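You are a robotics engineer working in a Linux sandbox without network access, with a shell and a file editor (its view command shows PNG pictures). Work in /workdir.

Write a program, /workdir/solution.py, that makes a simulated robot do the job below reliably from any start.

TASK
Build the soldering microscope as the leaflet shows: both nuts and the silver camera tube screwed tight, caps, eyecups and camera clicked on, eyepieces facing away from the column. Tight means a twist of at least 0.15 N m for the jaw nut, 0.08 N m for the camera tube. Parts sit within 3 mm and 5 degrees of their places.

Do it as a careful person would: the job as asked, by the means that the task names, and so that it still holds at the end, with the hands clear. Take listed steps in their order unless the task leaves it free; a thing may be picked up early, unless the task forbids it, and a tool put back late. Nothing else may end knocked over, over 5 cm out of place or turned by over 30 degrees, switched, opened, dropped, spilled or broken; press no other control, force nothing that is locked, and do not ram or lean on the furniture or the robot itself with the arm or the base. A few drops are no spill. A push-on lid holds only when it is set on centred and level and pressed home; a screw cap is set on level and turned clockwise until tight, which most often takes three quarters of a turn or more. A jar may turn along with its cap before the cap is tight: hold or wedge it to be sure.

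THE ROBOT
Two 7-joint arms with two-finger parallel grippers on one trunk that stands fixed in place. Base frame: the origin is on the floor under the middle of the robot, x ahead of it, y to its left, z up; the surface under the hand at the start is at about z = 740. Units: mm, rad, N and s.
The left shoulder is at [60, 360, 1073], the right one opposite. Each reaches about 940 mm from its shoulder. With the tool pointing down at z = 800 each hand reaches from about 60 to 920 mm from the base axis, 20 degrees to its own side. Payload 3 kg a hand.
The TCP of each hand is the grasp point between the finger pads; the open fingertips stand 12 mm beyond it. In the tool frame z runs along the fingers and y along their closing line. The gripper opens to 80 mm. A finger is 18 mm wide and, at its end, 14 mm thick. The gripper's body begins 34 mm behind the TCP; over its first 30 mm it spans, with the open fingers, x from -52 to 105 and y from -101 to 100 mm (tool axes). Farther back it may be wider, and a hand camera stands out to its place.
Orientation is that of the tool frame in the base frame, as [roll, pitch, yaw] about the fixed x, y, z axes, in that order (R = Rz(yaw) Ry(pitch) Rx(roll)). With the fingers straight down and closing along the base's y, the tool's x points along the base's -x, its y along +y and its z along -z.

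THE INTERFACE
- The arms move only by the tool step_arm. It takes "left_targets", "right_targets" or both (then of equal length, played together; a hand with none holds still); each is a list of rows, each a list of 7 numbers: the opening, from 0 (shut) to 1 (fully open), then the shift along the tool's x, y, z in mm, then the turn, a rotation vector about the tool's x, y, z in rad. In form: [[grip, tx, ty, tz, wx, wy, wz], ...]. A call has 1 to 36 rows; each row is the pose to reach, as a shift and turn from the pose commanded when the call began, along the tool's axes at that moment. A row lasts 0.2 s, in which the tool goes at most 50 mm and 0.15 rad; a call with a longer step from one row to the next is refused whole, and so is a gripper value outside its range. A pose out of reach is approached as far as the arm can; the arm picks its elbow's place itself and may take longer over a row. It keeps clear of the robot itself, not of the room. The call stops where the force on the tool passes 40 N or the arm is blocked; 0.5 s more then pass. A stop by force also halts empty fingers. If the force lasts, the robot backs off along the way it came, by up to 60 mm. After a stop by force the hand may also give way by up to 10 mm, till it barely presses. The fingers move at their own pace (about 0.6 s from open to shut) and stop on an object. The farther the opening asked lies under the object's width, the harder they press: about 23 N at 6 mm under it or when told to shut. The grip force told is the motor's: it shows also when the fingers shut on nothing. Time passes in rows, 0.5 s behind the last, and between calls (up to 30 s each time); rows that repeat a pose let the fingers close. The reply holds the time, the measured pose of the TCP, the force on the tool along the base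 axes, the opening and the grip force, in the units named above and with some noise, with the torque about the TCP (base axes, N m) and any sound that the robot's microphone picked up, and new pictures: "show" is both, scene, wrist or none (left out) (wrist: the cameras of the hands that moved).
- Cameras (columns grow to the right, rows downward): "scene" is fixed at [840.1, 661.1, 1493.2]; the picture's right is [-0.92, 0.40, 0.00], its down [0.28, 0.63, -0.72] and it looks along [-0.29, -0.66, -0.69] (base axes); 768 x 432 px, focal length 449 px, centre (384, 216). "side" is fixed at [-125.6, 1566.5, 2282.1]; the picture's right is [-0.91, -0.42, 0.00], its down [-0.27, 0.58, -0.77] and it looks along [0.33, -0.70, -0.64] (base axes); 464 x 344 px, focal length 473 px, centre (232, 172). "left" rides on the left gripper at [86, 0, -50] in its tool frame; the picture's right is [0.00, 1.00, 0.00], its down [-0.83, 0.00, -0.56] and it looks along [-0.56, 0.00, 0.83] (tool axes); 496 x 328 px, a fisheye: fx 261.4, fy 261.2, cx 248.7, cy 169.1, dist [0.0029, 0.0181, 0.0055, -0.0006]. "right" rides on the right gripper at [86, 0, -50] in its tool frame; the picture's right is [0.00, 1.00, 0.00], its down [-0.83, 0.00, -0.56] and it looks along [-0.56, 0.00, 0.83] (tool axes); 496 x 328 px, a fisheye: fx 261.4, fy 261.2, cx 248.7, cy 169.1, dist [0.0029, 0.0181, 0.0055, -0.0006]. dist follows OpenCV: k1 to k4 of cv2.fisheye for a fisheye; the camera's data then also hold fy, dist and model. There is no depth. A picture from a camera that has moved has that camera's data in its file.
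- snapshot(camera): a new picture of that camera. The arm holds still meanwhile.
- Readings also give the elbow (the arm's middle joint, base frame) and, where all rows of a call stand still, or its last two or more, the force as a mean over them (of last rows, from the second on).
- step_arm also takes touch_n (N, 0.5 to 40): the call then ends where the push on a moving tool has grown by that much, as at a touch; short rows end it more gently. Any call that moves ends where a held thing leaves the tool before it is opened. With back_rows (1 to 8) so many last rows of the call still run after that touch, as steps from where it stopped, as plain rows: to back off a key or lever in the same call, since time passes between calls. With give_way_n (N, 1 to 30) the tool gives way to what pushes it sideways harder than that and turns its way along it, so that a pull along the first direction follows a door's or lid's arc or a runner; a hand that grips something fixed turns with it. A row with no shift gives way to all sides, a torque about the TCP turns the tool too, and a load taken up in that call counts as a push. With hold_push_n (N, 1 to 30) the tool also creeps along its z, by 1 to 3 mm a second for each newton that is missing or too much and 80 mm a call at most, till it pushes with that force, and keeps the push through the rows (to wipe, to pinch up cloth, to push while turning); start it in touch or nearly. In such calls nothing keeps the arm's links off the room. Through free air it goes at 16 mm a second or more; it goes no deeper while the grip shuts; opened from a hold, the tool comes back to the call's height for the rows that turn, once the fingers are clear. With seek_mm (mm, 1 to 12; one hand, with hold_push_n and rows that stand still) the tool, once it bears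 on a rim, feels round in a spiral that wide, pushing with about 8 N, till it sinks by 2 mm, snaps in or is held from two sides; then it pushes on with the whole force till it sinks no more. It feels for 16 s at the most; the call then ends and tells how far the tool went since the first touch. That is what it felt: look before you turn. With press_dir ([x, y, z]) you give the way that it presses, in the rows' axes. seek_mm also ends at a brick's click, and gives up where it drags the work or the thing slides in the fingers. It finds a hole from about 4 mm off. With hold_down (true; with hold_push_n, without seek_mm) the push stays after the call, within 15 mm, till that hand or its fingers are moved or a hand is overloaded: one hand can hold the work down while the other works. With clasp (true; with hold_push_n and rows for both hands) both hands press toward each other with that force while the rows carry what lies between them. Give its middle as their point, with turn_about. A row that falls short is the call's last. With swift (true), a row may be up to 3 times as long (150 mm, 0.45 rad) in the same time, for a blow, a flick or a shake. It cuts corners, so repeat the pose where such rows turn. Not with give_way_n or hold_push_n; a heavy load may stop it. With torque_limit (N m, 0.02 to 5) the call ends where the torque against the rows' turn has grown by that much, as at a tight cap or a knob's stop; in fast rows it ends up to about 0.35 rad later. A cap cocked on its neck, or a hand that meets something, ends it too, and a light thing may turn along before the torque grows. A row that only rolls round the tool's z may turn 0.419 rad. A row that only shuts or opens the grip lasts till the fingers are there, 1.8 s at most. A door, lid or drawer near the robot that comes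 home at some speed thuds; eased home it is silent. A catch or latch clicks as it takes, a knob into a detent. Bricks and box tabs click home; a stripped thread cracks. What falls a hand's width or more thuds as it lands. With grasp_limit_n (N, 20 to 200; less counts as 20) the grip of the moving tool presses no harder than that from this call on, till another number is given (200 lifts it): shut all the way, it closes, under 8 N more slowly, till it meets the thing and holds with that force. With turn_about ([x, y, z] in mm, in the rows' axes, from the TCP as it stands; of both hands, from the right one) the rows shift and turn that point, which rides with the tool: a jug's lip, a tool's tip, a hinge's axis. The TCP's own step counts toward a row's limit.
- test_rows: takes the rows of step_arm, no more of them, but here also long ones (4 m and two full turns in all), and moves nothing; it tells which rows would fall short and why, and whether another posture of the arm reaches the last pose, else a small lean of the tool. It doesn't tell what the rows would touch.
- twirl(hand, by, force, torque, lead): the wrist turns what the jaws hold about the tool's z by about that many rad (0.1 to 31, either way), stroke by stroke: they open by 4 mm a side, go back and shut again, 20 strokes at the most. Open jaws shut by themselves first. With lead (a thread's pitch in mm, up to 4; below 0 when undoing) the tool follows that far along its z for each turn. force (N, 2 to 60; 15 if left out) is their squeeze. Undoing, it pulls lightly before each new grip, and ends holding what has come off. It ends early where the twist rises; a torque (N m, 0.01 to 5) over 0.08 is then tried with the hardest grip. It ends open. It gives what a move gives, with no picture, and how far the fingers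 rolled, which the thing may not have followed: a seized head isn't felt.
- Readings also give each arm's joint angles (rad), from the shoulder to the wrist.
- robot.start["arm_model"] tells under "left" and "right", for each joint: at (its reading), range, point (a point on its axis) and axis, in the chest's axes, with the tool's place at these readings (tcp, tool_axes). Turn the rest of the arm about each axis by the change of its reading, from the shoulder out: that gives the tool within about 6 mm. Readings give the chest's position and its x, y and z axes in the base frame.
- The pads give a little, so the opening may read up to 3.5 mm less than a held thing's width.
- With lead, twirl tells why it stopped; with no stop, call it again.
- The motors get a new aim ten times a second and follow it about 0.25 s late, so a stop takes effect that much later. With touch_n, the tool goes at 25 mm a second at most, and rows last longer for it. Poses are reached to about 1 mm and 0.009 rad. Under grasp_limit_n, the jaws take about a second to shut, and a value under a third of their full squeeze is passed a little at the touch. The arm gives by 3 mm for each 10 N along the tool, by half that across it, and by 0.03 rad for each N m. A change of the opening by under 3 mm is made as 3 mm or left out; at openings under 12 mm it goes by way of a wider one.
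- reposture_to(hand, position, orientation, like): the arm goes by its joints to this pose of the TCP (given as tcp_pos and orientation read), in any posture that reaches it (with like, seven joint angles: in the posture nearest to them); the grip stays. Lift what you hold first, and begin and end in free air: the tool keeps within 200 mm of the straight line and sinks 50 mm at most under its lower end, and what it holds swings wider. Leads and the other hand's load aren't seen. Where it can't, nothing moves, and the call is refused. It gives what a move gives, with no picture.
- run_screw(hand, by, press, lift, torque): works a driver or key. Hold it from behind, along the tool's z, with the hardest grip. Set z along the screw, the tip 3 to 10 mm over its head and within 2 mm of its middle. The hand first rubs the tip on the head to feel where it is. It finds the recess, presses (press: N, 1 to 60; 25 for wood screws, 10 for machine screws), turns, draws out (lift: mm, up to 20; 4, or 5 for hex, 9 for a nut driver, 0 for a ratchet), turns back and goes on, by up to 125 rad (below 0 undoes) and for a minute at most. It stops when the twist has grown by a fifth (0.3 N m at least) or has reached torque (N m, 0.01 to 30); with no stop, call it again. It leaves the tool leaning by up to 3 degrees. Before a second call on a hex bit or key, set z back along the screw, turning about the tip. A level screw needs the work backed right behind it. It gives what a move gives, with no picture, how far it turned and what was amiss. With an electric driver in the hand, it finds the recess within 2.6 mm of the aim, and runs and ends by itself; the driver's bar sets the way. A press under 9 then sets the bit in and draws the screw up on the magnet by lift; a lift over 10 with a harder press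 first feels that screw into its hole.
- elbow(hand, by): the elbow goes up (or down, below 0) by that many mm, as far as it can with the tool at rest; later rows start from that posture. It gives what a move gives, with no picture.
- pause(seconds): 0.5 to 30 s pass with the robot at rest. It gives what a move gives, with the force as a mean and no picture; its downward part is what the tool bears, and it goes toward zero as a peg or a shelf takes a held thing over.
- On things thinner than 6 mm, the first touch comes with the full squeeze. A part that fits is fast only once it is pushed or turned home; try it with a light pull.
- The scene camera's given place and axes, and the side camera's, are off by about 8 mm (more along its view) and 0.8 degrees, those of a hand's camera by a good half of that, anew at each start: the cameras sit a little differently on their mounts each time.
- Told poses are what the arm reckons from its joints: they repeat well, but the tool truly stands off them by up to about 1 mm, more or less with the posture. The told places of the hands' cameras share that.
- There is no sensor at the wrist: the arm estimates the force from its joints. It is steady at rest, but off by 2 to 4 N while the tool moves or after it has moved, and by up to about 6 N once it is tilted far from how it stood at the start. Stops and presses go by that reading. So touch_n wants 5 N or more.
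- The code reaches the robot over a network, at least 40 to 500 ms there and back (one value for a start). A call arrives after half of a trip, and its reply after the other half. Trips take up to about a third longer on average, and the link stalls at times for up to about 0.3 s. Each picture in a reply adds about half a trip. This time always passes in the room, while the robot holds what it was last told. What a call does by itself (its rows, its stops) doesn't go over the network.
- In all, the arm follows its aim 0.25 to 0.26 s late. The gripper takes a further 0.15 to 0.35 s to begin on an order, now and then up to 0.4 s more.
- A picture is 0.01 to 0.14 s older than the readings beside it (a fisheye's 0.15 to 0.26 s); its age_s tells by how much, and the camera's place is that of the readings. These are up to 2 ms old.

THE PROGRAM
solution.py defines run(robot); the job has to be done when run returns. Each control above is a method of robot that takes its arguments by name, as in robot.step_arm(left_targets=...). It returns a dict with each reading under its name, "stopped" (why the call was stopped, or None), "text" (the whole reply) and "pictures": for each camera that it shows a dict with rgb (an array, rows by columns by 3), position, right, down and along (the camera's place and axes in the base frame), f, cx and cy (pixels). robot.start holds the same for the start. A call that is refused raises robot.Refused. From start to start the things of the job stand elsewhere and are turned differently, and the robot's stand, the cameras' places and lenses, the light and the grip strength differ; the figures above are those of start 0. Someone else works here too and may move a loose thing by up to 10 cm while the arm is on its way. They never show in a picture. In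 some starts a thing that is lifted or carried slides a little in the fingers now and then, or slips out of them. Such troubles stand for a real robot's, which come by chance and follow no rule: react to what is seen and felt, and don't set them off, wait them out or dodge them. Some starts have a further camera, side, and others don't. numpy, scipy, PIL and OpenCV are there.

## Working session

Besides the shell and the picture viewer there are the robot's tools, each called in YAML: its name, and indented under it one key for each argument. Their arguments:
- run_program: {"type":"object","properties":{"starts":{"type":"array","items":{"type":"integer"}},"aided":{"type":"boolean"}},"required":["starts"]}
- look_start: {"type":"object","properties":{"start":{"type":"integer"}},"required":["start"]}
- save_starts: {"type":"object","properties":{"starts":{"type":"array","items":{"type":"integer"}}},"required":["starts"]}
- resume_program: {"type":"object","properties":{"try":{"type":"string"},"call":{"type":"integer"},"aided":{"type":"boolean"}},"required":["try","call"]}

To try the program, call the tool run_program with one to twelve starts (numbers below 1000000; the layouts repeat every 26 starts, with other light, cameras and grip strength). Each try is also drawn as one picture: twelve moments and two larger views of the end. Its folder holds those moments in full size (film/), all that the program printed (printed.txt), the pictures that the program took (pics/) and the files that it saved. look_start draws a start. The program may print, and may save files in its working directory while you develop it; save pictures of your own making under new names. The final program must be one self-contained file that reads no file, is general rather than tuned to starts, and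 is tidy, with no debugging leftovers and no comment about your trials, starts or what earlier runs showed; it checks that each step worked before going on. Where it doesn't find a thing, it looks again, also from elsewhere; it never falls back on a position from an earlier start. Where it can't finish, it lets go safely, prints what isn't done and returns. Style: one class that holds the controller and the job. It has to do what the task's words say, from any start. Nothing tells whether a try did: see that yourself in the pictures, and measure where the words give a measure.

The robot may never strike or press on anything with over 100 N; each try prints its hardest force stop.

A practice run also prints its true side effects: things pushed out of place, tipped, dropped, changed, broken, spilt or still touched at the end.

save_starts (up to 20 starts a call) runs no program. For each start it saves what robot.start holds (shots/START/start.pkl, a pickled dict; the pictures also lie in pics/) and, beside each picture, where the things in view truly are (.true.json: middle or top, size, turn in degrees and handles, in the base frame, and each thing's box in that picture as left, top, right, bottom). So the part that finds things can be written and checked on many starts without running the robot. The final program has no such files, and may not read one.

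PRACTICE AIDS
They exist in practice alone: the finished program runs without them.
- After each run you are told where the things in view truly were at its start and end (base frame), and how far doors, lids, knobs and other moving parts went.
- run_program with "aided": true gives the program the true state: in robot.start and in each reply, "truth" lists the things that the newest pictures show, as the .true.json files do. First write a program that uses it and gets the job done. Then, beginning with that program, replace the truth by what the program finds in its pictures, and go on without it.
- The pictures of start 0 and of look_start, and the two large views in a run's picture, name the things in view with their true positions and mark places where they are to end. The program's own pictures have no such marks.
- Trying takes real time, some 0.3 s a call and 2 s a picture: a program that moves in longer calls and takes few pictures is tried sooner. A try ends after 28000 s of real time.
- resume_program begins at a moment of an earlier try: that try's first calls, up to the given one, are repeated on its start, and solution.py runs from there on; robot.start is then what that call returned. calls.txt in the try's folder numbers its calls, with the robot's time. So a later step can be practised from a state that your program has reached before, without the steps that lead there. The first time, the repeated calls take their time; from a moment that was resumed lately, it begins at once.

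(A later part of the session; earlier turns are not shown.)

```bash
cd /workdir; cat dev/c4_hand.py dev/c5_parts.py dev/c6_fit.py
```

```text
# ---------------------------------------------------------------- the robot's body

def hand_solids(opening):
    """The fingers and the gripper's body in the tool frame."""
    parts = [solid("unknown", (40, 204), -64, -34)]
    for side in (-1, 1):
        parts += [solid("unknown", (18.5, 14.5), -8, 12, pose(0, side * (opening / 2 + 7.25))),
                  solid("unknown", (20, 19), -21, -8, pose(0, side * (opening / 2 + 12.5))),
                  solid("unknown", (22, 19), -34, -21, pose(0, side * (opening / 2 + 18)))]
    return join(*parts)


def surface_points(solids, spacing):
    points = []
    for s in solids:
        runs = [np.linspace(-1, 1, int(np.ceil(2 * half / spacing)) + 1) for half in s["half"]]
        grid = np.stack(np.meshgrid(*runs), -1).reshape(-1, 3)
        grid = grid[abs(grid).max(1) > 0.999]
        if s["round"]:
            grid[:, :2] = unit(grid[:, :2]) * abs(grid[:, :2]).max(1, keepdims=True)
        points.append(apply(s["T"], grid * s["half"]))
    return np.vstack(points)


WRIST_POINTS = np.vstack([
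    surface_points(join(solid("unknown", (62, 204), -105, -64), solid("unknown", 50, -150, -105),
                        solid("unknown", (45, 12), -100, -72, pose(50))), 22),
    surface_points(join(solid("unknown", (33, 36), -82, -45, pose(-36)),
                        solid("unknown", (40, 30), -86, -47, pose(89))), 12)])


def hand_points(opening):
    """Points all over the gripper and its camera, the body's first and the fingers' second."""
    solids = hand_solids(opening)
    return np.vstack([WRIST_POINTS, surface_points(solids[:1], 12)]), surface_points(solids[1:], 9)


BALL_RADII = np.array([85, 80, 80, 75, 70, 55, 55, 65, 60, 75])


def arm_balls(arm, q):
    """The centres of balls that cover the links, from the upper arm down, and the tool poses."""
    points, axes, tools = arm_links(arm, q)
    shoulder, elbow, wrist = points[:, 0], points[:, 3], points[:, 4]
    fore, flange = wrist - elbow, tools[:, :3, 3] - 160 * tools[:, :3, 2]
    centres = [(shoulder + elbow) / 2, elbow - 40 * axes[:, 3], elbow + 40 * axes[:, 3],
               elbow + 0.3 * fore, elbow + 0.6 * fore, wrist - 70 * axes[:, 5],
               wrist + 70 * axes[:, 5], wrist, flange - 70 * tools[:, :3, 2], flange]
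    return np.stack(centres, 1), tools


# ---------------------------------------------------------------- the kit

SIDES = (-1, 1)
EYE_TUBES = [pose(-47.5, 31 * side, 116, pitch=-35 * DEG) for side in SIDES]
FLIPPED = pose(roll=PI)

SHAPES = {
    "base": join(
        solid("cream", (240, 170), 0, 17), solid("cream", (230, 160), 17, 20, drawn=False),
        solid("cream", (44.2, 44.2), 20, 70, pose(85), (21.3, 21.3)),
        *[solid("metal", 2.8, 20, 27.7, pose(-25, 68 * side)) for side in SIDES]),
    "holder": join(
        solid("blue", (153.7, 51.7), 0, 11.9), solid("blue", (63.5, 22), 11.9, 17.8),
        *[join(solid("blue", (28, 34.7), 11.9, 19.8, pose(45.75 * side)),
               solid("blue", (38.6, 3.6), 11.9, 21.5, pose(40.45 * side, 19.15)),
               solid("blue", (38.6, 3.6), 11.9, 21.5, pose(40.45 * side, -19.15)),
               solid("metal", 3.0, 19.8, 35.5, pose(47 * side)),
               solid("black", 3.2, 11.9, 12, pose(68 * side))) for side in SIDES]),
    "board": join(solid("green", (61.8, 33.9), 0, 1.7), solid("metal", (24, 34), 1.7, 4.1)),
    "tray": join(
        solid("cyan", (61.4, 59.6), 0, 3),
        *[solid("cyan", (5.3, 53.3), 3, 11.9, pose(19 * side)) for side in SIDES]),
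    "jaw": join(
        solid("metal", (23.7, 33.9), 0, 10, pose(-0.2)),
        solid("metal", (10.8, 33.9), -0.5, 0, pose(15.85, 0, 6.6, pitch=39 * DEG)),
        solid("black", 3.3, 10, 10.1)),
    "nut": solid("black", 11.8, 0, 14, bore=3.0),
    "column": solid("metal", (20, 20), 0, 200),
    "block": solid("foam", (64, 64), 0, 35, bore=(24.5, 24.5)),
    "sleeve": solid("black", 18.1, 0, 70, bore=14.4),
    "arm": join(
        solid("cream", (40.2, 40.2), 0, 58, bore=(22, 22)),
        solid("cream", (35.5, 35.7), 0.5, 43.5, pose(-37.85)),
        solid("cream", (25, 31.8), 0, 14.6, pose(-68.1)),
        solid("cream", 35.1, 0, 15.9, pose(-110), 27.1),
        *[solid("black", 13.6, 22, 36, pose(-39, 0, 28, roll=side * PI / 2)) for side in SIDES]),
    "cap": solid("black", (27.6, 27.6), 0, 16),
    "ring": join(solid("white", 26.1, 0, 26.2, bore=21.2), solid("white", 29.55, 26.2, 37, bore=21.2)),
    "lens": join(
        solid("black", 20.1, 0, 18.2), solid("black", 25.8, 18.2, 29, bore=16.15),
        solid("red", 25.85, 21.3, 24.4, bore=25.0)),
    "head": join(
        solid("black", 15.5, 0, 22, drawn=False), solid("cream", 27.8, 22, 66.5),
        solid("black", 28.65, 36.4, 52.3), solid("cream", (64, 49.8), 64.4, 96.1, pose(5.1)),
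        solid("metal", 8.9, 96.1, 96.5, pose(19.1)), solid("metal", 5.5, 96.5, 103, pose(19.1), drawn=False),
        *[join(solid("black", 14.8, -21.8, 0, tube, 12.3), solid("cream", 17.05, -49, -21.8, tube))
          for tube in EYE_TUBES]),
    "stand": solid("foam", 42.0, 0, 24, bore=18.0),
    "tube": join(
        solid("metal", 13.4, 0, 34.1), solid("black", 9.25, -0.2, 0),
        solid("black", 8.7, 34.1, 36.2), solid("black", 4.5, 36.2, 40.9)),
    "camera": join(
        solid("black", 17.0, 0, 8.2, drawn=False), solid("red", 21.85, 8.2, 35.2),
        solid("red", 19.9, 35.2, 37.3), solid("black", 15.9, 37.3, 37.5)),
    "eyepiece": join(
        solid("metal", 11.2, 0, 19.2), solid("black", 14.55, 19.2, 40),
        solid("black", 11.85, 40, 46.8), solid("glass", 8.8, 46.8, 47)),
    "cup": join(solid("black", 16.0, 0, 13.6, bore=12.6), solid("black", 17.95, 13.6, 16.6, bore=15.4)),
    "leaflet": solid("white", (2, 420), 0, 297, pose(1, pitch=29 * DEG)),
}


def part(count, turns, rest=np.eye(4), rack=None, alike=1):
    """How many there are, in how many turns it is the same (0 if round), how it lies ready on the
    bench and on what, and in how many turns it might be mistaken for itself."""
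    return SimpleNamespace(count=count, turns=turns, rest=rest, rack=rack, alike=alike)


KIT = {
    "base": part(1, 1, alike=2), "leaflet": part(1, 1, alike=2), "holder": part(1, 2),
    "arm": part(1, 1), "head": part(1, 1, pose(z=4), "stand"), "column": part(1, 4, pose(z=5), "block"),
    "board": part(1, 2, pose(z=12), "tray", 4), "ring": part(1, 0), "lens": part(1, 0),
    "camera": part(1, 0), "sleeve": part(1, 0), "eyepiece": part(2, 0), "cup": part(2, 0),
    "cap": part(1, 4), "nut": part(2, 0), "jaw": part(2, 1, alike=4),
    "tube": part(1, 0, pose(-17, 0, 13.4, pitch=PI / 2), alike=2),
}


def ready_shape(kind):
    """A part as it lies ready on the bench, with its rack."""
    entry = KIT[kind]
    return join(placed(SHAPES[kind], entry.rest), *([SHAPES[entry.rack]] if entry.rack else []))


def solids_of(thing):
    return placed(SHAPES[thing.kind], thing.T)


def symmetries(kind):
    count = KIT[kind].turns or 24
    return [pose(yaw=2 * PI * k / count) for k in range(count)]


def grips(width, z, floor, x=0.0, yaw=0.0, tilts=(0, 15, -15, 30, -30, 45, 60), cost=0.0):
    """Ways to hold a part of that width at (x, z), the fingertips staying above a floor.

    The tool leans about its closing line by each tilt; above 0 that raises the camera.
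    """
    found = []
    for tilt in np.array(tilts) * DEG:
        height = max(z, floor + 12 * np.cos(tilt) + 9.3 * abs(np.sin(tilt)))
        T = pose(x, 0, height, yaw) @ TOOL_DOWN @ pose(pitch=tilt)
        found.append(SimpleNamespace(T=T, width=width, tilt=tilt, cost=cost + 1.5 * tilt ** 2))
    return found


def both_ways(*place, yaw=0.0, **options):
    return grips(*place, yaw=yaw, **options) + grips(*place, yaw=yaw + PI, **options)


GRIPS = {
    "holder": (both_ways(51.7, 0, 1.5, 22) + both_ways(41.9, 0, 13, 31, cost=0.3)
               + both_ways(51.7, 0, 1.5, 46, cost=0.6)),
    "board": grips(33.9, 0, -4.2),
    "jaw": both_ways(33.9, 0, 2.8),
    "nut": grips(23.6, 0, 1.8, tilts=(0,)),
    "column": grips(20, 183, 0),
    "sleeve": grips(36.2, 58, 0, tilts=(0, 30, 45, 70, 80, 90)),
    "arm": both_ways(40.2, 53, 0) + both_ways(31.8, 0, 1.5, -66, cost=0.5),
    "cap": grips(27.6, 0, 1.8),
    "ring": grips(59.1, 0, 27.3),
    "lens": grips(51.7, 0, 19.8),
    "head": both_ways(50, 85, 0, 8),
    "tube": grips(26.8, 27, 0, tilts=(0,)) + grips(26.8, 21, 0, tilts=(90, -90), cost=-3.5),
    "camera": grips(43.7, 27, 0),
    "eyepiece": grips(29.1, 34, 0),
    "cup": grips(35.9, 0, 3.0),
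}


def step(name, support, seat, lead, torque=0.0, click=False):
    """A part goes to a seat on its support, sliding in over the last lead mm along its own z."""
    return SimpleNamespace(name=name, kind=name.split()[-1], support=support, seat=seat, lead=lead,
                           torque=torque, click=click)


STEPS = [
    step("holder", "base", pose(-25, 0, 20, PI / 2), 8),
    step("board", "holder", pose(z=17.8), 4),
    step("first jaw", "holder", pose(-47, 0, 19.8), 15.7),
    step("second jaw", "holder", pose(47, 0, 19.8, PI), 15.7),
    step("first nut", "holder", pose(-47, 0, 29.8), 5.7, torque=0.15),
    step("second nut", "holder", pose(47, 0, 29.8), 5.7, torque=0.15),
    step("column", "base", pose(85, 0, 20), 50),
    step("sleeve", "column", pose(z=50), 150),
    step("arm", "column", pose(z=120), 80),
    step("cap", "column", pose(z=188), 12, click=True),
    step("ring", "arm", pose(-110, 0, -10.3), 26.2),
    step("lens", "ring", pose(z=18.8), 18.2),
    step("head", "lens", pose(z=7), 22),
    step("tube", "head", pose(19.1, 0, 96.1), 7, torque=0.08),
    step("camera", "tube", pose(z=32), 9, click=True),
    step("first eyepiece", "head", EYE_TUBES[0] @ pose(z=-19.2), 19.2),
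    step("second eyepiece", "head", EYE_TUBES[1] @ pose(z=-19.2), 19.2),
    step("first cup", "first eyepiece", pose(z=40), 6.8, click=True),
    step("second cup", "second eyepiece", pose(z=40), 6.8, click=True),
]


# ---------------------------------------------------------------- the room

FULLY_OPEN = 80.0
UP = np.array([0.0, 0.0, 1.0])
BENCH = solid("bench", (3000, 3000), TABLE_Z - 100, TABLE_Z, drawn=False)


def keep_out(x0, x1, y0, y1, height):
    return solid("unknown", (x1 - x0, y1 - y0), 0, height, pose((x0 + x1) / 2, (y0 + y1) / 2), drawn=False)


UNSEEN_ROOM = join(BENCH, placed(join(keep_out(200, 1700, -1500, 1500, 245),
                                      keep_out(-1500, 1500, -640, -540, 1300)), pose(z=TABLE_Z)))

# The walls and the other work on the bench, from the bench's near right corner.
SURROUNDINGS = join(keep_out(-1000, 2000, -110, -5, 1300), keep_out(705, 800, -100, 2000, 1300),
                    keep_out(330, 700, 1085, 2000, 400), keep_out(0, 330, 1095, 2000, 30))


# ---------------------------------------------------------------- fitting shapes to pictures

VIEW_DOUBT = np.array([0.2, 0.2, 0.2, 0.0006, 0.0006, 0.0006])
MOUNT_DOUBT = np.array([6.0, 6.0, 6.0, 0.012, 0.012, 0.012])
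TRIAL_MOVES = np.vstack([np.zeros(6), qmc.Halton(6, seed=0).random(1000) * 4 - 2])


def guess(shape, T, doubt, axes=None):
    """A shape at a pose, with the doubt of each shift and turn along some axes (else level ones)."""
    return SimpleNamespace(shape=shape, T=T, start=T, doubt=np.array(doubt, float), move=np.zeros(6),
                           axes=pose(*T[:3, 3]) if axes is None else axes, support=0.0, seen=0.0)


def level_doubt(shift, turn, height=0.5, tilt=1e-4):
    return [shift, shift, height, tilt, tilt, turn]


def twist_slopes(frame, points, slope):
    """How the misses change with a small shift and turn of the points in a frame."""
    local = slope @ frame[:3, :3]
    return np.c_[local, np.cross(apply(inverse(frame), points), local)]


def set_move(item, move):
    item.move = move
    item.T = item.axes @ from_twist(move) @ inverse(item.axes) @ item.start


def sightings(item, views, scene, reach):
    """The item's edge points in each view that shows it, searched so many pixels to each side."""
    found = []
    for k, view in enumerate(views):
        solids = placed(item.shape, item.T)
        centres = solids["T"][:, :3, 3]
        margin = np.linalg.norm(solids["half"], axis=1) / np.linalg.norm(centres - view.T[:3, 3], axis=1)
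        if in_picture(view, project(view, centres), -margin[:, None] * view.focal[0]).any():
            edges = visible_edges(view, solids, scene)
            if len(edges.points) >= 5:
                find_edges(view, edges, reach)
                found.append((k, edges, apply(inverse(item.T), edges.points)))
    return found


def coarse_fit(item, views, scene):
    """Tries moves all over the item's range of doubt, improves the best few and keeps the best."""
    radius = np.linalg.norm(apply(inverse(item.axes) @ item.T, item.shape["T"][:, :3, 3]), axis=1).max() + 15
    span = np.linalg.norm(item.doubt[:3]) + radius * np.linalg.norm(item.doubt[3:])
    nearest = min(np.linalg.norm(view.T[:3, 3] - item.axes[:3, 3]) for view in views)
    reach = int(np.clip(2 * span * views[0].focal[0] / nearest, 4, 26))
    rows = [np.c_[twist_slopes(item.axes, e.points, edge_slopes(views[k], e, e.points)) * item.doubt,
                  e.trust, e.offset, e.strength ** 2 / (e.strength ** 2 + 1)]
            for k, e, _ in sightings(item, views, scene, reach)]
    if not rows:
        return
    rows = np.vstack(rows).astype(np.float32)
    rows = rows[::1 + len(rows) // 450]
    slopes, trust, (offsets, clear) = rows[:, :6], rows[:, 6], np.split(rows[:, 7:], 2, 1)

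    def judge(moves, width):
        misses = offsets - (moves.astype(np.float32) @ slopes.T)[..., None]
        agreement = clear / (1 + (misses / width) ** 2)
        return agreement.max(2) @ trust * (1 - 0.008 * dot(moves, moves)), misses, agreement

    moves = TRIAL_MOVES[np.r_[0, np.argsort(-judge(TRIAL_MOVES, 1 + reach / 10)[0])[:20]]]
    for width in np.geomspace(1 + reach / 8, 1, 9):
        _, misses, agreement = judge(moves, width)
        best = agreement.argmax(2)[..., None]
        weights = np.take_along_axis(agreement, best, 2) ** 2 * trust[:, None] / width ** 2
        pull = (weights * np.take_along_axis(misses, best, 2))[..., 0] @ slopes - moves
        moves = moves + np.linalg.solve(slopes.T @ (weights * slopes) + np.eye(6), pull[..., None])[..., 0]
    set_move(item, moves[judge(moves, 1.0)[0].argmax()] * item.doubt)


def fine_fit(items, views, scene, widths=(2.0, 0.9), calibrate=False):
    """Moves the items till their edges lie on those in the views, and notes how well they do.

    Each view may be a little off. When calibrating, so may each camera's mount: these errors
    are returned.
    """
    doubt = np.concatenate([np.tile(MOUNT_DOUBT if calibrate else VIEW_DOUBT, 2),
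                            np.tile(VIEW_DOUBT, len(views)), *[item.doubt for item in items]])
    state = np.zeros((2 + len(views) + len(items), 6))
    state[2 + len(views):] = [item.move for item in items]
    moved = [SimpleNamespace(**vars(view)) for view in views]
    for width in widths:
        seen = [sightings(item, moved, join(scene, *[placed(o.shape, o.T) for o in items if o is not item]),
                          int(2 * width + 1)) for item in items]
        for _ in range(4):
            normal, pull = np.diag(doubt ** -2), -state.ravel() / doubt ** 2
            for i, item in enumerate(items):
                total, item.seen = 0.0, 0.0
                for k, edges, own in seen[i]:
                    points = apply(item.T, own)
                    miss, weight = match_edges(moved[k], edges, points, width)
                    slope = edge_slopes(moved[k], edges, points)
                    by_camera = -twist_slopes(moved[k].T, points, slope)
                    J = np.c_[by_camera, by_camera, twist_slopes(item.axes, points, slope)]
                    blocks = np.array([HANDS.index(views[k].hand), 2 + k, 2 + len(views) + i])
                    at = (6 * blocks[:, None] + np.arange(6)).ravel()
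                    normal[np.ix_(at, at)] += J.T @ (J * weight[:, None]) / width ** 2
                    pull[at] += J.T @ (weight * miss) / width ** 2
                    total, item.seen = total + weight.sum(), item.seen + edges.trust.sum()
                item.support = total / (item.seen + 3)
            spread_left = np.linalg.inv(normal)
            state += (spread_left @ pull).reshape(-1, 6)
            for k, view in enumerate(views):
                moved[k].T = view.T @ from_twist(state[HANDS.index(view.hand)] + state[2 + k])
            for i, item in enumerate(items, 2 + len(views)):
                set_move(item, state[i].copy())
                item.error = np.sqrt(np.diag(spread_left)[6 * i:6 * i + 6])
    return dict(zip(HANDS, state[:2]))


def fit(shape, T, doubt, views, scene, axes=None):
    item = guess(shape, T, doubt, axes)
    coarse_fit(item, views, scene)
    fine_fit([item], views, scene)
    return item


def information(view, solids, others, frame):
    """How firmly a view would fix the shifts and turns of the solids in a frame."""
    edges = visible_edges(view, solids, others, 6.0)
    J = twist_slopes(frame, edges.points, edge_slopes(view, edges, edges.points))
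    return J.T @ (J * edges.trust[:, None]) * 20 / (edges.trust.sum() + 20)
```

```bash
cd /workdir; cat dev/c7_search.py dev/c8_plan.py dev/j1_core.py
```

```text
# ---------------------------------------------------------------- searching the bench

FAINT = 0.27    # The least share of a shape's edges that has to show for it to count as seen.
SEARCH_ORDER = (("holder", "arm", "head", "column", "board"),
                ("ring", "lens", "camera", "sleeve", "eyepiece", "cup", "cap", "nut"), ("jaw", "tube"))


def bench_grid(bounds, cell):
    x, y = np.meshgrid(np.arange(*bounds[:2], cell), np.arange(*bounds[2:], cell), indexing="ij")
    return np.stack([x, y, np.full(x.shape, TABLE_Z)], -1).astype(np.float32)


def search_image(view):
    """The picture's logarithm, with a fourth layer that is 1 where the hand is not in the way."""
    if not hasattr(view, "layers"):
        rows, columns = view.image.shape[:2]
        pixels = np.stack(np.meshgrid(np.arange(2, columns, 4), np.arange(2, rows, 4)), -1)
        free = cast(view.blockers, view.T[:3, 3], pixel_rays(view, pixels.reshape(-1, 2)))[1] < 0
        free = ndimage.binary_erosion(free.reshape(pixels.shape[:2]), iterations=3, border_value=1)
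        view.layers = np.dstack([cv2.GaussianBlur(np.log(view.image + 25), (0, 0), 0.9),
                                 cv2.resize(free.astype(np.float32), (columns, rows))])
    return view.layers


def edge_map(views, grid):
    """Over a level grid, the edges that the views agree on: complex numbers at twice their angle."""
    total, count = np.zeros(grid.shape[:2], np.complex64), np.zeros(grid.shape[:2], np.float32)
    for view in views:
        near = np.linalg.norm(grid[..., :2] - view.T[:2, 3], axis=-1) < 1.3 * (view.T[2, 3] - TABLE_Z)
        if near.any():
            part = np.ix_(near.any(1), near.any(0))
            pixels = project(view, grid[part])
            flat = sample(search_image(view), pixels)
            seen = near[part] & in_picture(view, pixels, 5) & (flat[..., 3] > 0.9)
            slope = cv2.Sobel(flat, -1, 0, 1)[..., :3] + 1j * cv2.Sobel(flat, -1, 1, 0)[..., :3]
            total[part] += seen * (slope ** 2).sum(-1) / ((abs(slope) ** 2).sum(-1) + 0.35)
            count[part] += seen
    return total / (count + 0.7)


def outline(shape):
    """The level edges that a shape on the bench shows from all round: points, angles and weights."""
    found = []
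    for bearing in np.arange(0.3, 2 * PI, PI / 3):
        camera = pose(0, 0, TABLE_Z, bearing, -0.5) @ pose(z=470, roll=PI)
        blank = {"rgb": np.zeros((500, 500, 3)), "f": 330, "cx": 250, "cy": 250}
        found.append(visible_edges(make_view(blank, camera), placed(shape, pose(z=TABLE_Z)), BENCH, 2.0))
    points, tangents, trust = (np.concatenate([getattr(e, name) for e in found])
                               for name in ("points", "tangents", "trust"))
    heights = np.round((points[:, 2] - TABLE_Z) / 4).astype(int).clip(0)
    trust = trust * (abs(tangents[:, 2]) < 0.6) * (heights < 55)
    shares = np.bincount(heights, trust) / trust.sum()
    keep = (trust > 0) & np.isin(heights, np.argsort(-shares)[:6]) & (shares[heights] > 0.03)
    normals = np.arctan2(tangents[:, 1], tangents[:, 0]) + PI / 2
    return points[keep, :2], 4 * heights[keep], normals[keep], trust[keep] / trust[keep].sum()


def likely_poses(shape, turns, views, bounds, maps, count, scene):
    """The free places on the bench where the edges in the views look most like the shape's."""
    points, heights, normals, weights = outline(shape)
    middle = (points.min(0) + points.max(0)) / 2
    radius = np.linalg.norm(points - middle, axis=1).max()
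    cell = 2.5 if radius < 50 else 5.0
    grid, half = bench_grid(bounds, cell), int(radius / cell) + 2
    for height in set(heights):
        if (height, cell) not in maps:
            maps[height, cell] = edge_map(views, grid + np.float32([0, 0, height]))
    steps = int(np.ceil(2 * PI / turns * radius / (1.6 * cell))) if turns else 1
    best, best_yaw = np.zeros(grid.shape[:2]), np.zeros(grid.shape[:2])
    for yaw in np.arange(steps) * 2 * PI / max(turns, 1) / steps:
        cells = np.round((points - middle) @ pose(yaw=yaw)[:2, :2].T / cell).astype(int) + half
        score = 0
        for height in set(heights):
            kernel, level = np.zeros((2 * half + 1,) * 2, np.complex64), heights == height
            np.add.at(kernel, tuple(cells[level].T), weights[level] * np.exp(2j * (normals[level] + yaw)))
            for part in (np.real, np.imag):
                score = score + cv2.filter2D(part(maps[height, cell]), -1, part(kernel),
                                             borderType=cv2.BORDER_CONSTANT)
        best_yaw[score > best], best = yaw, np.maximum(best, score)
    best *= distances(scene, grid + [0, 0, 8]) > 6
    peaks = np.argwhere((best == ndimage.maximum_filter(best, int(radius / cell) + 3)) & (best > 0.08))
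    peaks = sorted(map(tuple, peaks), key=lambda peak: -best[peak])[:count]
    return [pose(*grid[peak], best_yaw[peak]) @ pose(*-middle) for peak in peaks if best[peak] > 0.45 * best.max()]


def best_views(views, point, count):
    """The views that have a point nearest and in sight."""
    def remoteness(view):
        pixel = project(view, point)[None]
        hidden = not in_picture(view, pixel[0], 10) or sample(search_image(view), pixel)[0, 3] < 0.5
        return np.linalg.norm(point - view.T[:3, 3]) + 1000 * hidden
    return sorted(views, key=remoteness)[:count]


def bench_corner(views):
    """The pose of the bench's near right corner, from the two long straight edges that meet there."""
    grid = bench_grid((120, 1000, -850, 500), 2.5)
    edges = edge_map(views, grid)
    lines = []
    for yaw in np.arange(-10, 10.1, 0.5) * DEG:
        spot = np.round(apply(pose(yaw=-yaw), grid)[..., :2] / 2.5).astype(int) + 600
        along = np.real(edges * np.exp(-2j * yaw))
        near = np.bincount(spot[..., 0].ravel(), (along * (grid[..., 0] < 600)).ravel())
        ahead = (spot[..., 0] > near.argmax()) & (grid[..., 1] < -440)
        right = np.bincount(spot[..., 1].ravel(), (-along * ahead).ravel())
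        near, right = (ndimage.gaussian_filter1d(sums, 1.0) for sums in (near, right))
        lines.append((near.max() + right.max(), yaw, near.argmax(), right.argmax()))
    _, yaw, x, y = max(lines)
    return pose(yaw=yaw) @ pose(2.5 * (x - 600), 2.5 * (y - 600), TABLE_Z)


# ---------------------------------------------------------------- postures

def posture_costs(arm, Q):
    """How awkward postures are: near a joint's stop, stretched, or with the elbow out or down."""
    points, axes, _ = arm_links(arm, Q)
    room = np.minimum(Q - arm.limits[:, 0], arm.limits[:, 1] - Q)
    return (12 * (np.maximum(0.45 - room, 0) ** 2).sum(1) + 6 * np.maximum(1.15 - Q[:, 3], 0) ** 2
            + 2 * axes[:, 3, 2] ** 2 + 0.05 * (Q[:, [2, 4]] ** 2).sum(1)
            + 3 * (points[:, 3, 2] < points[:, 4, 2] - 150))


def link_clearance(arm, Q, scene):
    """The least gap between the links and the scene or the arm's own pedestal, and the tool poses."""
    centres, tools = arm_balls(arm, Q)
    gaps = (distances(scene, centres) - BALL_RADII).min(1)
    own = (distances(arm.pedestal, centres[:, 5:]) - BALL_RADII[5:]).min(1)
    return np.minimum(gaps, own + 15), tools


def carried_clearance(points, tools, scene):
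    """The least gap between the scene and points that ride with the tool, for each tool pose."""
    return distances(scene, points @ tools[:, :3, :3].transpose(0, 2, 1) + tools[:, None, :3, 3]).min(1)


def straight_legs(arm, start, end):
    """Postures that split a joint move so that the tool keeps near a straight line on each leg."""
    share = np.linspace(0, 1, 9)[:, None]
    path = arm_links(arm, start + share * (end - start))[2][:, :3, 3]
    bulge = np.linalg.norm(path - path[0] - share * (path[-1] - path[0]), axis=1).max()
    if bulge < 130 and path[:, 2].min() > min(path[0, 2], path[-1, 2]) - 30:
        return [end]
    middle = (start + end) / 2
    return straight_legs(arm, start, middle) + straight_legs(arm, middle, end)


def shortest_way(lengths):
    """The nodes from the first to the second of a graph (0 is no link), or none."""
    before = csgraph.dijkstra(lengths, indices=1, return_predecessors=True)[1]
    way = [0] if before[0] >= 0 else []
    while way and way[-1] != 1:
        way.append(int(before[way[-1]]))
    return way


def aimed_tool(mount, eye, bearing, slant):
    """The tool pose that has its camera at the eye, looking along a bearing at a slant from below."""
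    camera = pose(*eye, bearing) @ pose(pitch=-slant) @ pose(yaw=PI / 2, roll=PI)
    return camera @ inverse(mount)


def parking_pose(arm):
    return pose(330, 20 + 390 * arm.side, 1300) @ TOOL_DOWN


# Places of a hand camera over the left half of the bench: x, y, bearing and slant in degrees.
OVERVIEW = [(330, 330, 0, 15), (330, 90, 0, 15), (480, 60, -30, 5), (470, 200, -80, 12),
            (660, 90, 15, 28), (640, 330, 0, 28), (640, 260, 85, 15), (430, 290, 45, 18)]

# Bearings and slants in degrees from which the left camera sees the base to be calibrated.
CALIBRATION = [(-90, 35), (-20, 10), (-20, 48), (60, 35)]

HOVER = 70.0    # How far over a grasp or a seat's mouth the hand looks first.
JAW_PLAY = 5.0    # The gap between each open finger and the part.
MOST_AWKWARD = 9.0    # The highest cost of a grasp that is still used.


# ---------------------------------------------------------------- the controller and the job

class MicroscopeBuilder:
    """Drives the two arms and builds the microscope. A step that goes wrong raises RuntimeError."""

    def __init__(self, robot):
        self.robot = robot
        self.now = dict(robot.start)
        self.arms, self.aim, self.opening, self.mount = {}, {}, {}, {}
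        for hand in HANDS:
            arm = read_arm(robot.start["arm_model"][hand], robot.start["chest position"])
            arm.pedestal = solid("unknown", 90, 600, 1170, pose(*arm.point[0][:2]))
            arm.side = np.sign(arm.point[0][1])
            self.arms[hand] = arm
            self.aim[hand] = self.tool(hand)
            self.opening[hand] = FULLY_OPEN
            self.mount[hand] = inverse(self.tool(hand)) @ camera_pose(robot.start["pictures"][hand])
        self.held = dict.fromkeys(HANDS)
        self.things, self.built = [], {}
        self.room, self.bounds = UNSEEN_ROOM, None
        self.chance = np.random.default_rng(0)

    # ------------------------------------------------------------ readings and plain moves

    def call(self, control, **options):
        reply = getattr(self.robot, control)(**options)
        self.now.update(reply)
        return reply

    def tool(self, hand):
        return pose(*self.now[hand + "_tcp_pos"], *self.now[hand + "_orientation"][::-1])

    def joints(self, hand):
        return np.array(self.now[hand + "_joint angles"], float)

    def glide(self, hand, goal=None, opening=None, step=40.0, rest=0, **options):
        """Moves the tool on a straight line by so many mm a row. Tells whether it got there."""
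        goal = self.aim[hand] if goal is None else goal
        if opening is not None:
            self.opening[hand] = float(np.clip(opening, 0, FULLY_OPEN))
        while True:
            way = to_twist(inverse(self.aim[hand]) @ goal)
            count = max(1, int(np.ceil(max(np.linalg.norm(way[:3]) / step, np.linalg.norm(way[3:]) / 0.12))))
            shares = np.minimum(np.arange(1, count + rest + 1) / count, 1)[:36]
            rows = [[self.opening[hand] / FULLY_OPEN, *(way * share).tolist()] for share in shares]
            reply = self.call("step_arm", **{hand + "_targets": rows}, **options)
            self.aim[hand] = self.aim[hand] @ from_twist(way * shares[-1])
            if reply["stopped"] or "out of reach" in reply["text"] or "hold_push_n" in options:
                self.aim[hand] = self.tool(hand)
                return not reply["stopped"] and "out of reach" not in reply["text"]
            if count + rest <= 36:
                return True

    def look(self, hand, goal=None):
        """Moves there and takes a picture with that hand's camera."""
        self.glide(hand, goal, rest=2, show="wrist")
        picture = self.now["pictures"].get(hand) or self.call("snapshot", camera=hand)["pictures"][hand]
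        tool = self.tool(hand)
        view = make_view(picture, tool @ self.mount[hand], hand,
                         placed(hand_solids(self.now[hand + "_grip_width"]), tool))
        view.tool = tool
        return view

    # ------------------------------------------------------------ moves through the room

    def scene(self, *without):
        """The solids of the room and of all things that are not in a hand."""
        skip = [*without, *self.held.values()]
        return join(self.room, *[solids_of(t) for t in self.things if not any(t is s for s in skip)])

    def other_arm(self, hand):
        other = HANDS[hand == "left"]
        centres = arm_balls(self.arms[other], self.joints(other))[0][0]
        return join(self.arms[other].pedestal, solid("unknown", 115, -110, 15, self.tool(other)),
                    *[solid("unknown", 0.9 * r, -r, r, pose(*c)) for c, r in zip(centres, BALL_RADII)])

    def riding_points(self, hand):
        """Points on the hand and on what it holds, in the tool frame."""
        points = list(hand_points(self.now[hand + "_grip_width"]))
        if self.held[hand]:
            points.append(apply(self.held[hand].in_hand, surface_points(SHAPES[self.held[hand].kind], 14)))
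        return np.vstack(points)

    def posture(self, hand, T, scene, near=None, pull=0.03):
        """The cost and the joint angles of the best posture at a tool pose."""
        arm = self.arms[hand]
        Q = arm_postures(arm, T)
        if not len(Q):
            return np.inf, None
        near = self.joints(hand) if near is None else near
        costs = posture_costs(arm, Q) + pull * ((Q - near) ** 2).sum(1)
        best = np.argsort(costs)[:60]
        gaps = link_clearance(arm, Q[best], scene)[0]
        costs = np.where(gaps > 5, costs[best] + (np.maximum(55 - gaps, 0) / 30) ** 2, np.inf)
        return costs.min(), Q[best[costs.argmin()]]

    def lifted_postures(self, hand, q, scene):
        """Postures like this one, with the tool higher up and drawn in."""
        arm = self.arms[hand]
        T, found = arm_links(arm, q)[2][0], []
        inward = np.r_[unit(arm.point[0][:2] - T[:2, 3]), 0]
        for height in (900, 990, 1080, 1170, 1260):
            for draw in (0, 50, 120) if height > T[2, 3] + 30 else ():
                cost, lifted = self.posture(hand, shifted(T, inward * draw + UP * (height - T[2, 3])), scene, q, 1.0)
                if cost < 5:
                    found.append(lifted)
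                    break
        return found

    def stray_postures(self, hand, start, goal, scene, count):
        """Postures somewhere between two others, with the tool at chance places over the bench."""
        arm, found = self.arms[hand], []
        for share in self.chance.random(count):
            near = start + share * (goal - start)
            T = pose(yaw=self.chance.normal(0, 0.4)) @ arm_links(arm, near)[2][0]
            T[:3, 3] = self.chance.uniform((250, -400, 950), (700, 400, 1330))
            cost, q = self.posture(hand, T, scene, near, 0.3)
            if cost < 6:
                found.append(q)
        return found

    def route(self, hand, goal):
        """Postures by which the arm gets to the goal posture, clear of everything."""
        arm, points, start = self.arms[hand], self.riding_points(hand), self.joints(hand)
        scene = join(self.scene(), self.other_arm(hand))

        def gaps(Q):
            links, tools = link_clearance(arm, Q, scene)
            return np.minimum(links, carried_clearance(points, tools, join(scene, arm.pedestal))), tools[:, :3, 3]

        def clear(a, b):
            along, path = gaps(np.linspace(a, b, 3 + int(abs(b - a).max() / 0.05)))
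            wanted = np.minimum(*[along[end] - 3 + 0.25 * np.linalg.norm(path - path[end], axis=1) for end in (0, -1)])
            return (along >= np.minimum(wanted, 28)).all()

        if clear(start, goal):
            return [goal]
        nodes, tried = [start, goal], {(0, 1): False}
        more = self.lifted_postures(hand, start, scene) + self.lifted_postures(hand, goal, scene)
        for _ in range(6):
            nodes += [q for q in more if gaps(q)[0][0] > 18]
            lengths = np.linalg.norm(np.array(nodes)[:, None] - nodes, axis=2) + 0.3
            while True:
                for (i, j), is_clear in tried.items():
                    if not is_clear:
                        lengths[i, j] = lengths[j, i] = 0
                way = shortest_way(lengths)
                untried = [leg for leg in map(tuple, map(sorted, zip(way, way[1:]))) if leg not in tried]
                if not untried:
                    break
                tried[untried[0]] = clear(*[nodes[k] for k in untried[0]])
            if way:
                return [nodes[k] for k in way[1:]]
            more = self.stray_postures(hand, start, goal, scene, 20)
        raise RuntimeError(f"no clear way for the {hand} arm")

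    def travel(self, hand, T, q=None):
        """Takes the tool to a pose in free air, round whatever is in the way."""
        arm = self.arms[hand]
        if q is None:
            cost, q = self.posture(hand, T, join(self.scene(), self.other_arm(hand)))
            if cost == np.inf:
                raise RuntimeError(f"the {hand} arm cannot reach there")
        for via in self.route(hand, q):
            for leg in straight_legs(arm, self.joints(hand), via):
                end = T if leg is q else arm_links(arm, leg)[2][0]
                angles = Rotation.from_matrix(end[:3, :3]).as_euler("xyz")
                try:
                    reply = self.call("reposture_to", hand=hand, position=end[:3, 3].tolist(),
                                      orientation=angles.tolist(), like=leg.tolist())
                except self.robot.Refused as refusal:
                    raise RuntimeError(f"the {hand} arm's move was refused: {refusal}") from refusal
                self.aim[hand] = self.tool(hand) if reply["stopped"] else end
                if reply["stopped"]:
                    raise RuntimeError(f"the {hand} arm was stopped: {reply['stopped']}")

    def park(self, hand):
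        T = parking_pose(self.arms[hand])
        if np.linalg.norm(self.tool(hand)[:3, 3] - T[:3, 3]) > 20:
            self.travel(hand, T)
```

```bash
cd /workdir; cat dev/j2_see.py dev/j3_plan.py dev/j4_hands.py
```

```text
    # ------------------------------------------------------------ looking

    def look_from(self, hand, point, bearing, slant, distance):
        """A picture of a point from the nearest clear place in that direction, if there is one."""
        scene, points = join(self.scene(), self.other_arm(hand)), self.riding_points(hand)
        back = -apply(pose(yaw=bearing, pitch=-slant), [0, 0, -1.0])
        for further in range(0, 240, 30):
            T = aimed_tool(self.mount[hand], point + back * (distance + further), bearing, slant)
            if carried_clearance(points, T[None], join(scene, self.arms[hand].pedestal))[0] > 30:
                cost, q = self.posture(hand, T, scene)
                if cost < 2.5:
                    self.travel(hand, T, q)
                    return [self.look(hand)]
        return []

    def overview(self, hand):
        """Pictures from high up that cover this arm's half of the bench."""
        side, views = self.arms[hand].side, []
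        for x, y, bearing, slant in OVERVIEW:
            self.travel(hand, aimed_tool(self.mount[hand], (x, y * side, 1130), bearing * side * DEG, slant * DEG))
            views.append(self.look(hand))
        return views

    def calibrate(self, base, views):
        """Corrects each camera's mount, and the views, by how the base plate looks in them."""
        item = guess(SHAPES["base"], base.T, level_doubt(6, 0.04, 0.7))
        errors = fine_fit([item], views, self.scene(base), (5, 3, 1.5, 0.9), calibrate=True)
        base.T = item.T
        for hand in HANDS:
            self.mount[hand] = self.mount[hand] @ from_twist(errors[hand])
        for view in views:
            view.T = view.tool @ self.mount[view.hand]

    def missing(self, kind):
        return KIT[kind].count - sum(thing.kind == kind for thing in self.things)

    def add(self, kind, T):
        thing = SimpleNamespace(kind=kind, T=T, built=False, rack=None)
        self.things.append(thing)
        return thing

    def find_base(self, views):
        """The base is found before the cameras are calibrated, so each trial fit calibrates them."""
        trials = []
        for T in likely_poses(SHAPES["base"], 1, views, self.bounds, {}, 3, self.room):
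            for yaw in (0, PI):
                trials.append(guess(SHAPES["base"], T @ pose(yaw=yaw), level_doubt(6, 0.04, 0.7)))
                fine_fit(trials[-1:], best_views(views, T[:3, 3], 8), BENCH, (4, 2, 1), calibrate=True)
        best = max(trials, key=lambda item: item.support, default=None)
        if best and best.support > FAINT:
            return self.add("base", best.T)

    def find(self, kinds, views, bounds=None):
        """Adds the missing things of these kinds that the views show lying ready on the bench."""
        scene, maps, trials = self.scene(), {}, []
        for kind in filter(self.missing, kinds):
            entry, shape = KIT[kind], ready_shape(kind)
            turns = entry.turns or int(entry.alike > 1)
            doubt = [4, 15, 0.5, 1e-4, 0.02, 0.02] if kind == "leaflet" else level_doubt(4, 0.1 if turns else 1e-4)
            for T in likely_poses(shape, turns, views, bounds or self.bounds, maps, 3 + 3 * entry.count, scene):
                near = best_views(views, T[:3, 3] + 10 * UP, 6)
                for k in range(max(1, entry.alike // max(turns, 1))):
                    turned = T @ pose(yaw=2 * PI * k / entry.alike)
                    trials.append((kind, fit(shape, turned, doubt, near, scene, turned)))
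        taken = join()
        for kind, item in sorted(trials, key=lambda trial: -trial[1].support):
            solids = placed(item.shape, item.T)
            if self.missing(kind) and item.support > FAINT and distances(taken, solids["T"][:, :3, 3]).min() > 3:
                taken = join(taken, solids)
                thing = self.add(kind, item.T @ KIT[kind].rest)
                if KIT[kind].rack:
                    thing.rack = self.add(KIT[kind].rack, item.T)

    def survey(self):
        """Finds the bench, the base and all parts, and calibrates the hand cameras on the way."""
        views = []
        self.park("right")
        for hand in HANDS:
            views += self.overview(hand)
            self.park(hand)
        corner = bench_corner(views)
        x, y = corner[:2, 3]
        self.bounds = (x + 12, x + 650, y + 15, y + 1180)
        room = join(BENCH, placed(SURROUNDINGS, corner))
        self.room = room
        base = self.find_base(views)
        if base is None:
            raise RuntimeError("the base was not found")
        self.built["base"] = base
        self.calibrate(base, views)
        self.find(("head", "column", "arm", "holder"), views)
        self.find(("leaflet",), views)
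        self.room = join(room, placed(keep_out(0, 700, 0, 1200, 45 + 160 * self.missing("column")), corner))
        for hand in HANDS:
            for bearing, slant in CALIBRATION:
                views += self.look_from(hand, apply(base.T, [10, 0, 25]),
                                        bearing * self.arms[hand].side * DEG, slant * DEG, 200)
            self.park(hand)
        self.room = room
        self.calibrate(base, views)
        for kinds in SEARCH_ORDER:
            self.find(kinds, views)

    # ------------------------------------------------------------ choosing a grasp

    def stances(self, hand, grip, poses, way, scene):
        """The cheapest of the part's poses for a hand with that grip, which comes and goes by a way."""
        body, fingers = hand_points(min(grip.width + 2 * JAW_PLAY, FULLY_OPEN))
        scene_now = join(scene, self.arms[hand].pedestal)
        best = SimpleNamespace(cost=np.inf)
        for T in poses:
            tool = T @ grip.T
            path = np.array([shifted(tool, way * share) for share in (0, 0.07, 0.2, 0.45, 0.7, 1)])
            if not len(arm_postures(self.arms[hand], tool, 0.1)):
                continue
            body_gap = carried_clearance(body, path, scene_now).min()
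            finger_gap = carried_clearance(fingers, path[:4], scene_now).min()
            cost = max(22 - body_gap, 0) ** 2 / 150 + max(5 - finger_gap, 0) ** 2 / 15
            if body_gap < 2.5 or finger_gap < 0.5 or cost > best.cost:
                continue
            low_cost, low = self.posture(hand, tool, scene, pull=0.02)
            if cost + low_cost < best.cost:
                high_cost, high = self.posture(hand, path[-1], scene, low, 1.0)
                cost += max(low_cost, (low_cost + high_cost) / 2)
                if cost < best.cost:
                    best = SimpleNamespace(cost=cost, T=T, high=path[-1], q=high, gaps=(body_gap, finger_gap))
        return best

    def plan(self, things, goals, way, hands=HANDS):
        """The cheapest choice of a thing, a hand and a grip to take it to one of the goal poses."""
        best = SimpleNamespace(cost=MOST_AWKWARD, thing=None)
        for thing in things:
            scene = self.scene(thing)
            starts = [thing.T @ turn for turn in symmetries(thing.kind)]
            for grip in sorted(GRIPS[thing.kind], key=lambda grip: grip.cost):
                for hand in hands if grip.cost + 0.4 < best.cost else ():
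                    take = self.stances(hand, grip, starts, HOVER * UP, scene)
                    if grip.cost + take.cost < best.cost:
                        put = self.stances(hand, grip, goals, way, scene)
                        cost = grip.cost + take.cost + put.cost
                        if cost < best.cost:
                            best = SimpleNamespace(cost=cost, thing=thing, hand=hand, grip=grip, take=take, put=put)
        return best if best.thing else None

    # ------------------------------------------------------------ close looks

    def with_load(self, view):
        thing = self.held[view.hand]
        if thing is None:
            return view
        return changed_view(view, placed(SHAPES[thing.kind], view.tool @ thing.in_hand))

    def sight(self, things, views, doubt, axes):
        """Fits things to the views as one body. Its pose is the move that corrects them."""
        return fit(join(*map(solids_of, things)), np.eye(4), doubt,
                   [self.with_load(view) for view in views], self.scene(*things), axes)

    def locate(self, thing, views, doubt, axes=None):
        """Corrects a thing's pose by close views. Tells whether they show it."""
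        item = self.sight([thing], views, doubt, thing.T if axes is None else axes)
        if item.support > FAINT:
            thing.T = item.T @ thing.T
        return item.support > FAINT

    def near(self, mouth, *without):
        """The things already built round a place."""
        return [thing for thing in self.built.values() if not any(thing is other for other in without)
                and distances(solids_of(thing), mouth[:3, 3]) < 40]

    def locate_work(self, mouth, views, *without):
        """Corrects the pose of all that is built by how it looks round a place."""
        lean = 0.008 if "column" in self.built else 0.001
        item = self.sight(self.near(mouth, *without), views, [1.5, 1.5, 0.8, lean, lean, 0.01], mouth)
        if item.support > FAINT:
            for thing in self.built.values():
                thing.T = item.T @ thing.T
        return item.support > FAINT

    def look_round(self, hand, things, mouth):
        """A view from where the tool is, and the two nearby that best fix things round a place."""
        first, scene = self.look(hand), join(self.scene(), self.other_arm(hand))
        solids, others = join(*map(solids_of, things)), self.scene(*things)
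        points, start, q = self.riding_points(hand), self.aim[hand], self.joints(hand)
        across = unit(start[:3, 1] - mouth[:3, 2] * (start[:3, 1] @ mouth[:3, 2]))
        options = []
        for sideways in (-55, -20, 20, 55):
            for ahead in (-60, -30, 0, 30, 60):
                T = shifted(start, sideways * across + ahead * np.cross(across, mouth[:3, 2]))
                if carried_clearance(points, np.array([T, (T + start) / 2]), scene).min() > 12:
                    view = changed_view(self.with_load(first), join(), T @ inverse(start))
                    options.append((T, information(view, solids, others, mouth)))
        known = np.diag(np.array([2, 2, 1, 0.01, 0.01, 0.01]) ** -2.0)
        known += information(self.with_load(first), solids, others, mouth)
        views = [first]
        while options and len(views) < 3:
            best = np.argmin([np.linalg.inv(known + gain)[:2, :2].trace() for _, gain in options])
            T, gain = options.pop(best)
            if self.posture(hand, T, scene, q, 3.0)[0] < self.posture(hand, start, scene, q, 3.0)[0] + 1.5:
                if len(views) > 1 and carried_clearance(points, (T + self.aim[hand])[None] / 2, scene)[0] < 12:
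                    self.glide(hand, start)
                views.append(self.look(hand, T))
                known += gain
                options = [option for option in options if np.linalg.norm(option[0] - T) > 38]
        self.glide(hand, start)
        return views

    def gauge(self, hand, views):
        """Corrects how the thing sits in the fingers. Tells whether the views show it there."""
        thing, tool = self.held[hand], views[-1].tool
        riding = [changed_view(view, self.scene(), tool @ inverse(view.tool)) for view in views]
        firm, slid = (fit(SHAPES[thing.kind], tool @ thing.in_hand, [shift, 0.4, shift, 0.006, lean, 0.006],
                          riding, join(), tool) for shift, lean in ((0.2, 0.012), (2.5, 0.06)))
        item = slid if slid.support > 1.15 * firm.support else firm
        if item.support > FAINT:
            thing.in_hand = inverse(tool) @ item.T
        return item.support > FAINT

    # ------------------------------------------------------------ taking and putting

    def pick(self, plan):
        hand, thing, grip = plan.hand, plan.thing, plan.grip
        thing.T = plan.take.T
        self.park(HANDS[hand == "left"])
        self.travel(hand, plan.take.high, plan.take.q)
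        self.opening[hand] = min(grip.width + 2 * JAW_PLAY, FULLY_OPEN)
        turn = 1e-4 if KIT[thing.kind].turns == 0 and abs(thing.T[2, 2]) > 0.9 else 0.05
        views = [self.look(hand)]
        doubt = level_doubt(3, turn, 0.7)
        self.locate(thing, views, doubt, pose(*thing.T[:3, 3]))
        views.append(self.look(hand, shifted(thing.T @ grip.T, 25 * UP)))
        self.locate(thing, views, doubt, pose(*thing.T[:3, 3]))
        self.glide(hand, thing.T @ grip.T, step=5, touch_n=8)
        self.glide(hand, opening=max(grip.width - 10, 0), rest=2)
        thing.in_hand = inverse(self.tool(hand)) @ thing.T
        thing.in_hand[1, 3] = 0
        self.held[hand] = thing
        self.glide(hand, shifted(self.aim[hand], 10 * UP), step=4)
        view = self.look(hand, shifted(self.aim[hand], (HOVER - 10) * UP))
        self.gauge(hand, [view])

    def press(self, hand, way, force, **options):
        """Pushes along a way with a force, and eases off again."""
        self.glide(hand, rest=2, hold_push_n=force, press_dir=(way @ self.aim[hand][:3, :3]).tolist(), **options)
        reply = dict(self.now)
        push = max(-way @ self.now[hand + "_wrist_force"], 0)
        self.glide(hand, shifted(self.aim[hand], -way * 0.3 * push), step=3, rest=1)
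        self.aim[hand] = self.tool(hand)
        return reply

    def put(self, plan, step):
        hand, thing = plan.hand, plan.thing
        support = self.built[step.support]
        seat = inverse(support.T) @ plan.put.T

        def over(height):
            return support.T @ seat @ pose(z=height) @ inverse(thing.in_hand)

        def mouth():
            return support.T @ seat @ pose(z=step.lead)

        def left():
            return (inverse(support.T @ seat) @ self.tool(hand) @ thing.in_hand)[2, 3]

        self.travel(hand, plan.put.high, plan.put.q)
        views = self.look_round(hand, self.near(mouth()), mouth())
        self.gauge(hand, views)
        self.locate_work(mouth(), views)
        self.locate(support, views, [0.5, 0.5, 0.3, 0.004, 0.004, 0.008 if KIT[support.kind].turns else 1e-4], mouth())
        self.gauge(hand, [self.look(hand, over(step.lead + 12))])
        self.glide(hand, over(step.lead + 3), step=3, rest=1)
        lag = self.aim[hand] @ inverse(self.tool(hand))
        self.glide(hand, lag @ over(max(step.lead - 8, -3)), step=1.5, touch_n=7)
        if step.lead > 5 and not self.now["stopped"]:
            self.glide(hand, lag @ over(min(8, step.lead - 8)), step=5, touch_n=9)
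            if not self.now["stopped"]:
                self.glide(hand, lag @ over(-3), step=1.5, touch_n=7)
        print("   left", round(left(), 1))
        axis = (support.T @ seat)[:3, 2]
        if step.click or (left() > 2.5 and not step.torque):
            self.press(hand, -axis, 25 if step.click else 8, seek_mm=3)
            print("   left", round(left(), 1))
        if step.torque and plan.grip.tilt == 0:
            self.screw(hand, step, plan)
        thing.T = support.T @ seat
        self.held[hand] = None
        self.glide(hand, opening=plan.grip.width + 2 * JAW_PLAY, rest=2)
        self.glide(hand, shifted(self.aim[hand], axis * 15), step=8)
        self.glide(hand, shifted(self.aim[hand], axis * max(30, step.lead)))
        views = self.look_round(hand, [thing], thing.T)
        self.locate_work(mouth(), views)
        thing.T = support.T @ seat
        self.locate(thing, views, [1.5, 1.5, 2, 0.015, 0.015, 0.02 if KIT[thing.kind].turns else 1e-4])
        print("   off", to_twist(inverse(support.T @ seat) @ thing.T) * [1, 1, 1, 57, 57, 57])
        if step.torque and plan.grip.tilt:
            return
        thing.built = True
        self.built[step.name] = thing

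    def do(self, step):
        goal = self.built[step.support].T @ step.seat
        if step.kind == "head":
            goal = goal @ pose(yaw=heading(self.built["base"].T) - heading(goal))
        things = [thing for thing in self.things if thing.kind == step.kind and not thing.built]
        plan = self.plan(things, [goal @ turn for turn in symmetries(step.kind)], goal[:3, 2] * (step.lead + 50))
        print(step.name, plan.hand, round(plan.grip.tilt / DEG), plan.grip.T[:3, 3], round(plan.take.cost, 1), round(plan.put.cost, 1))
        self.pick(plan)
        self.put(plan, step)
```

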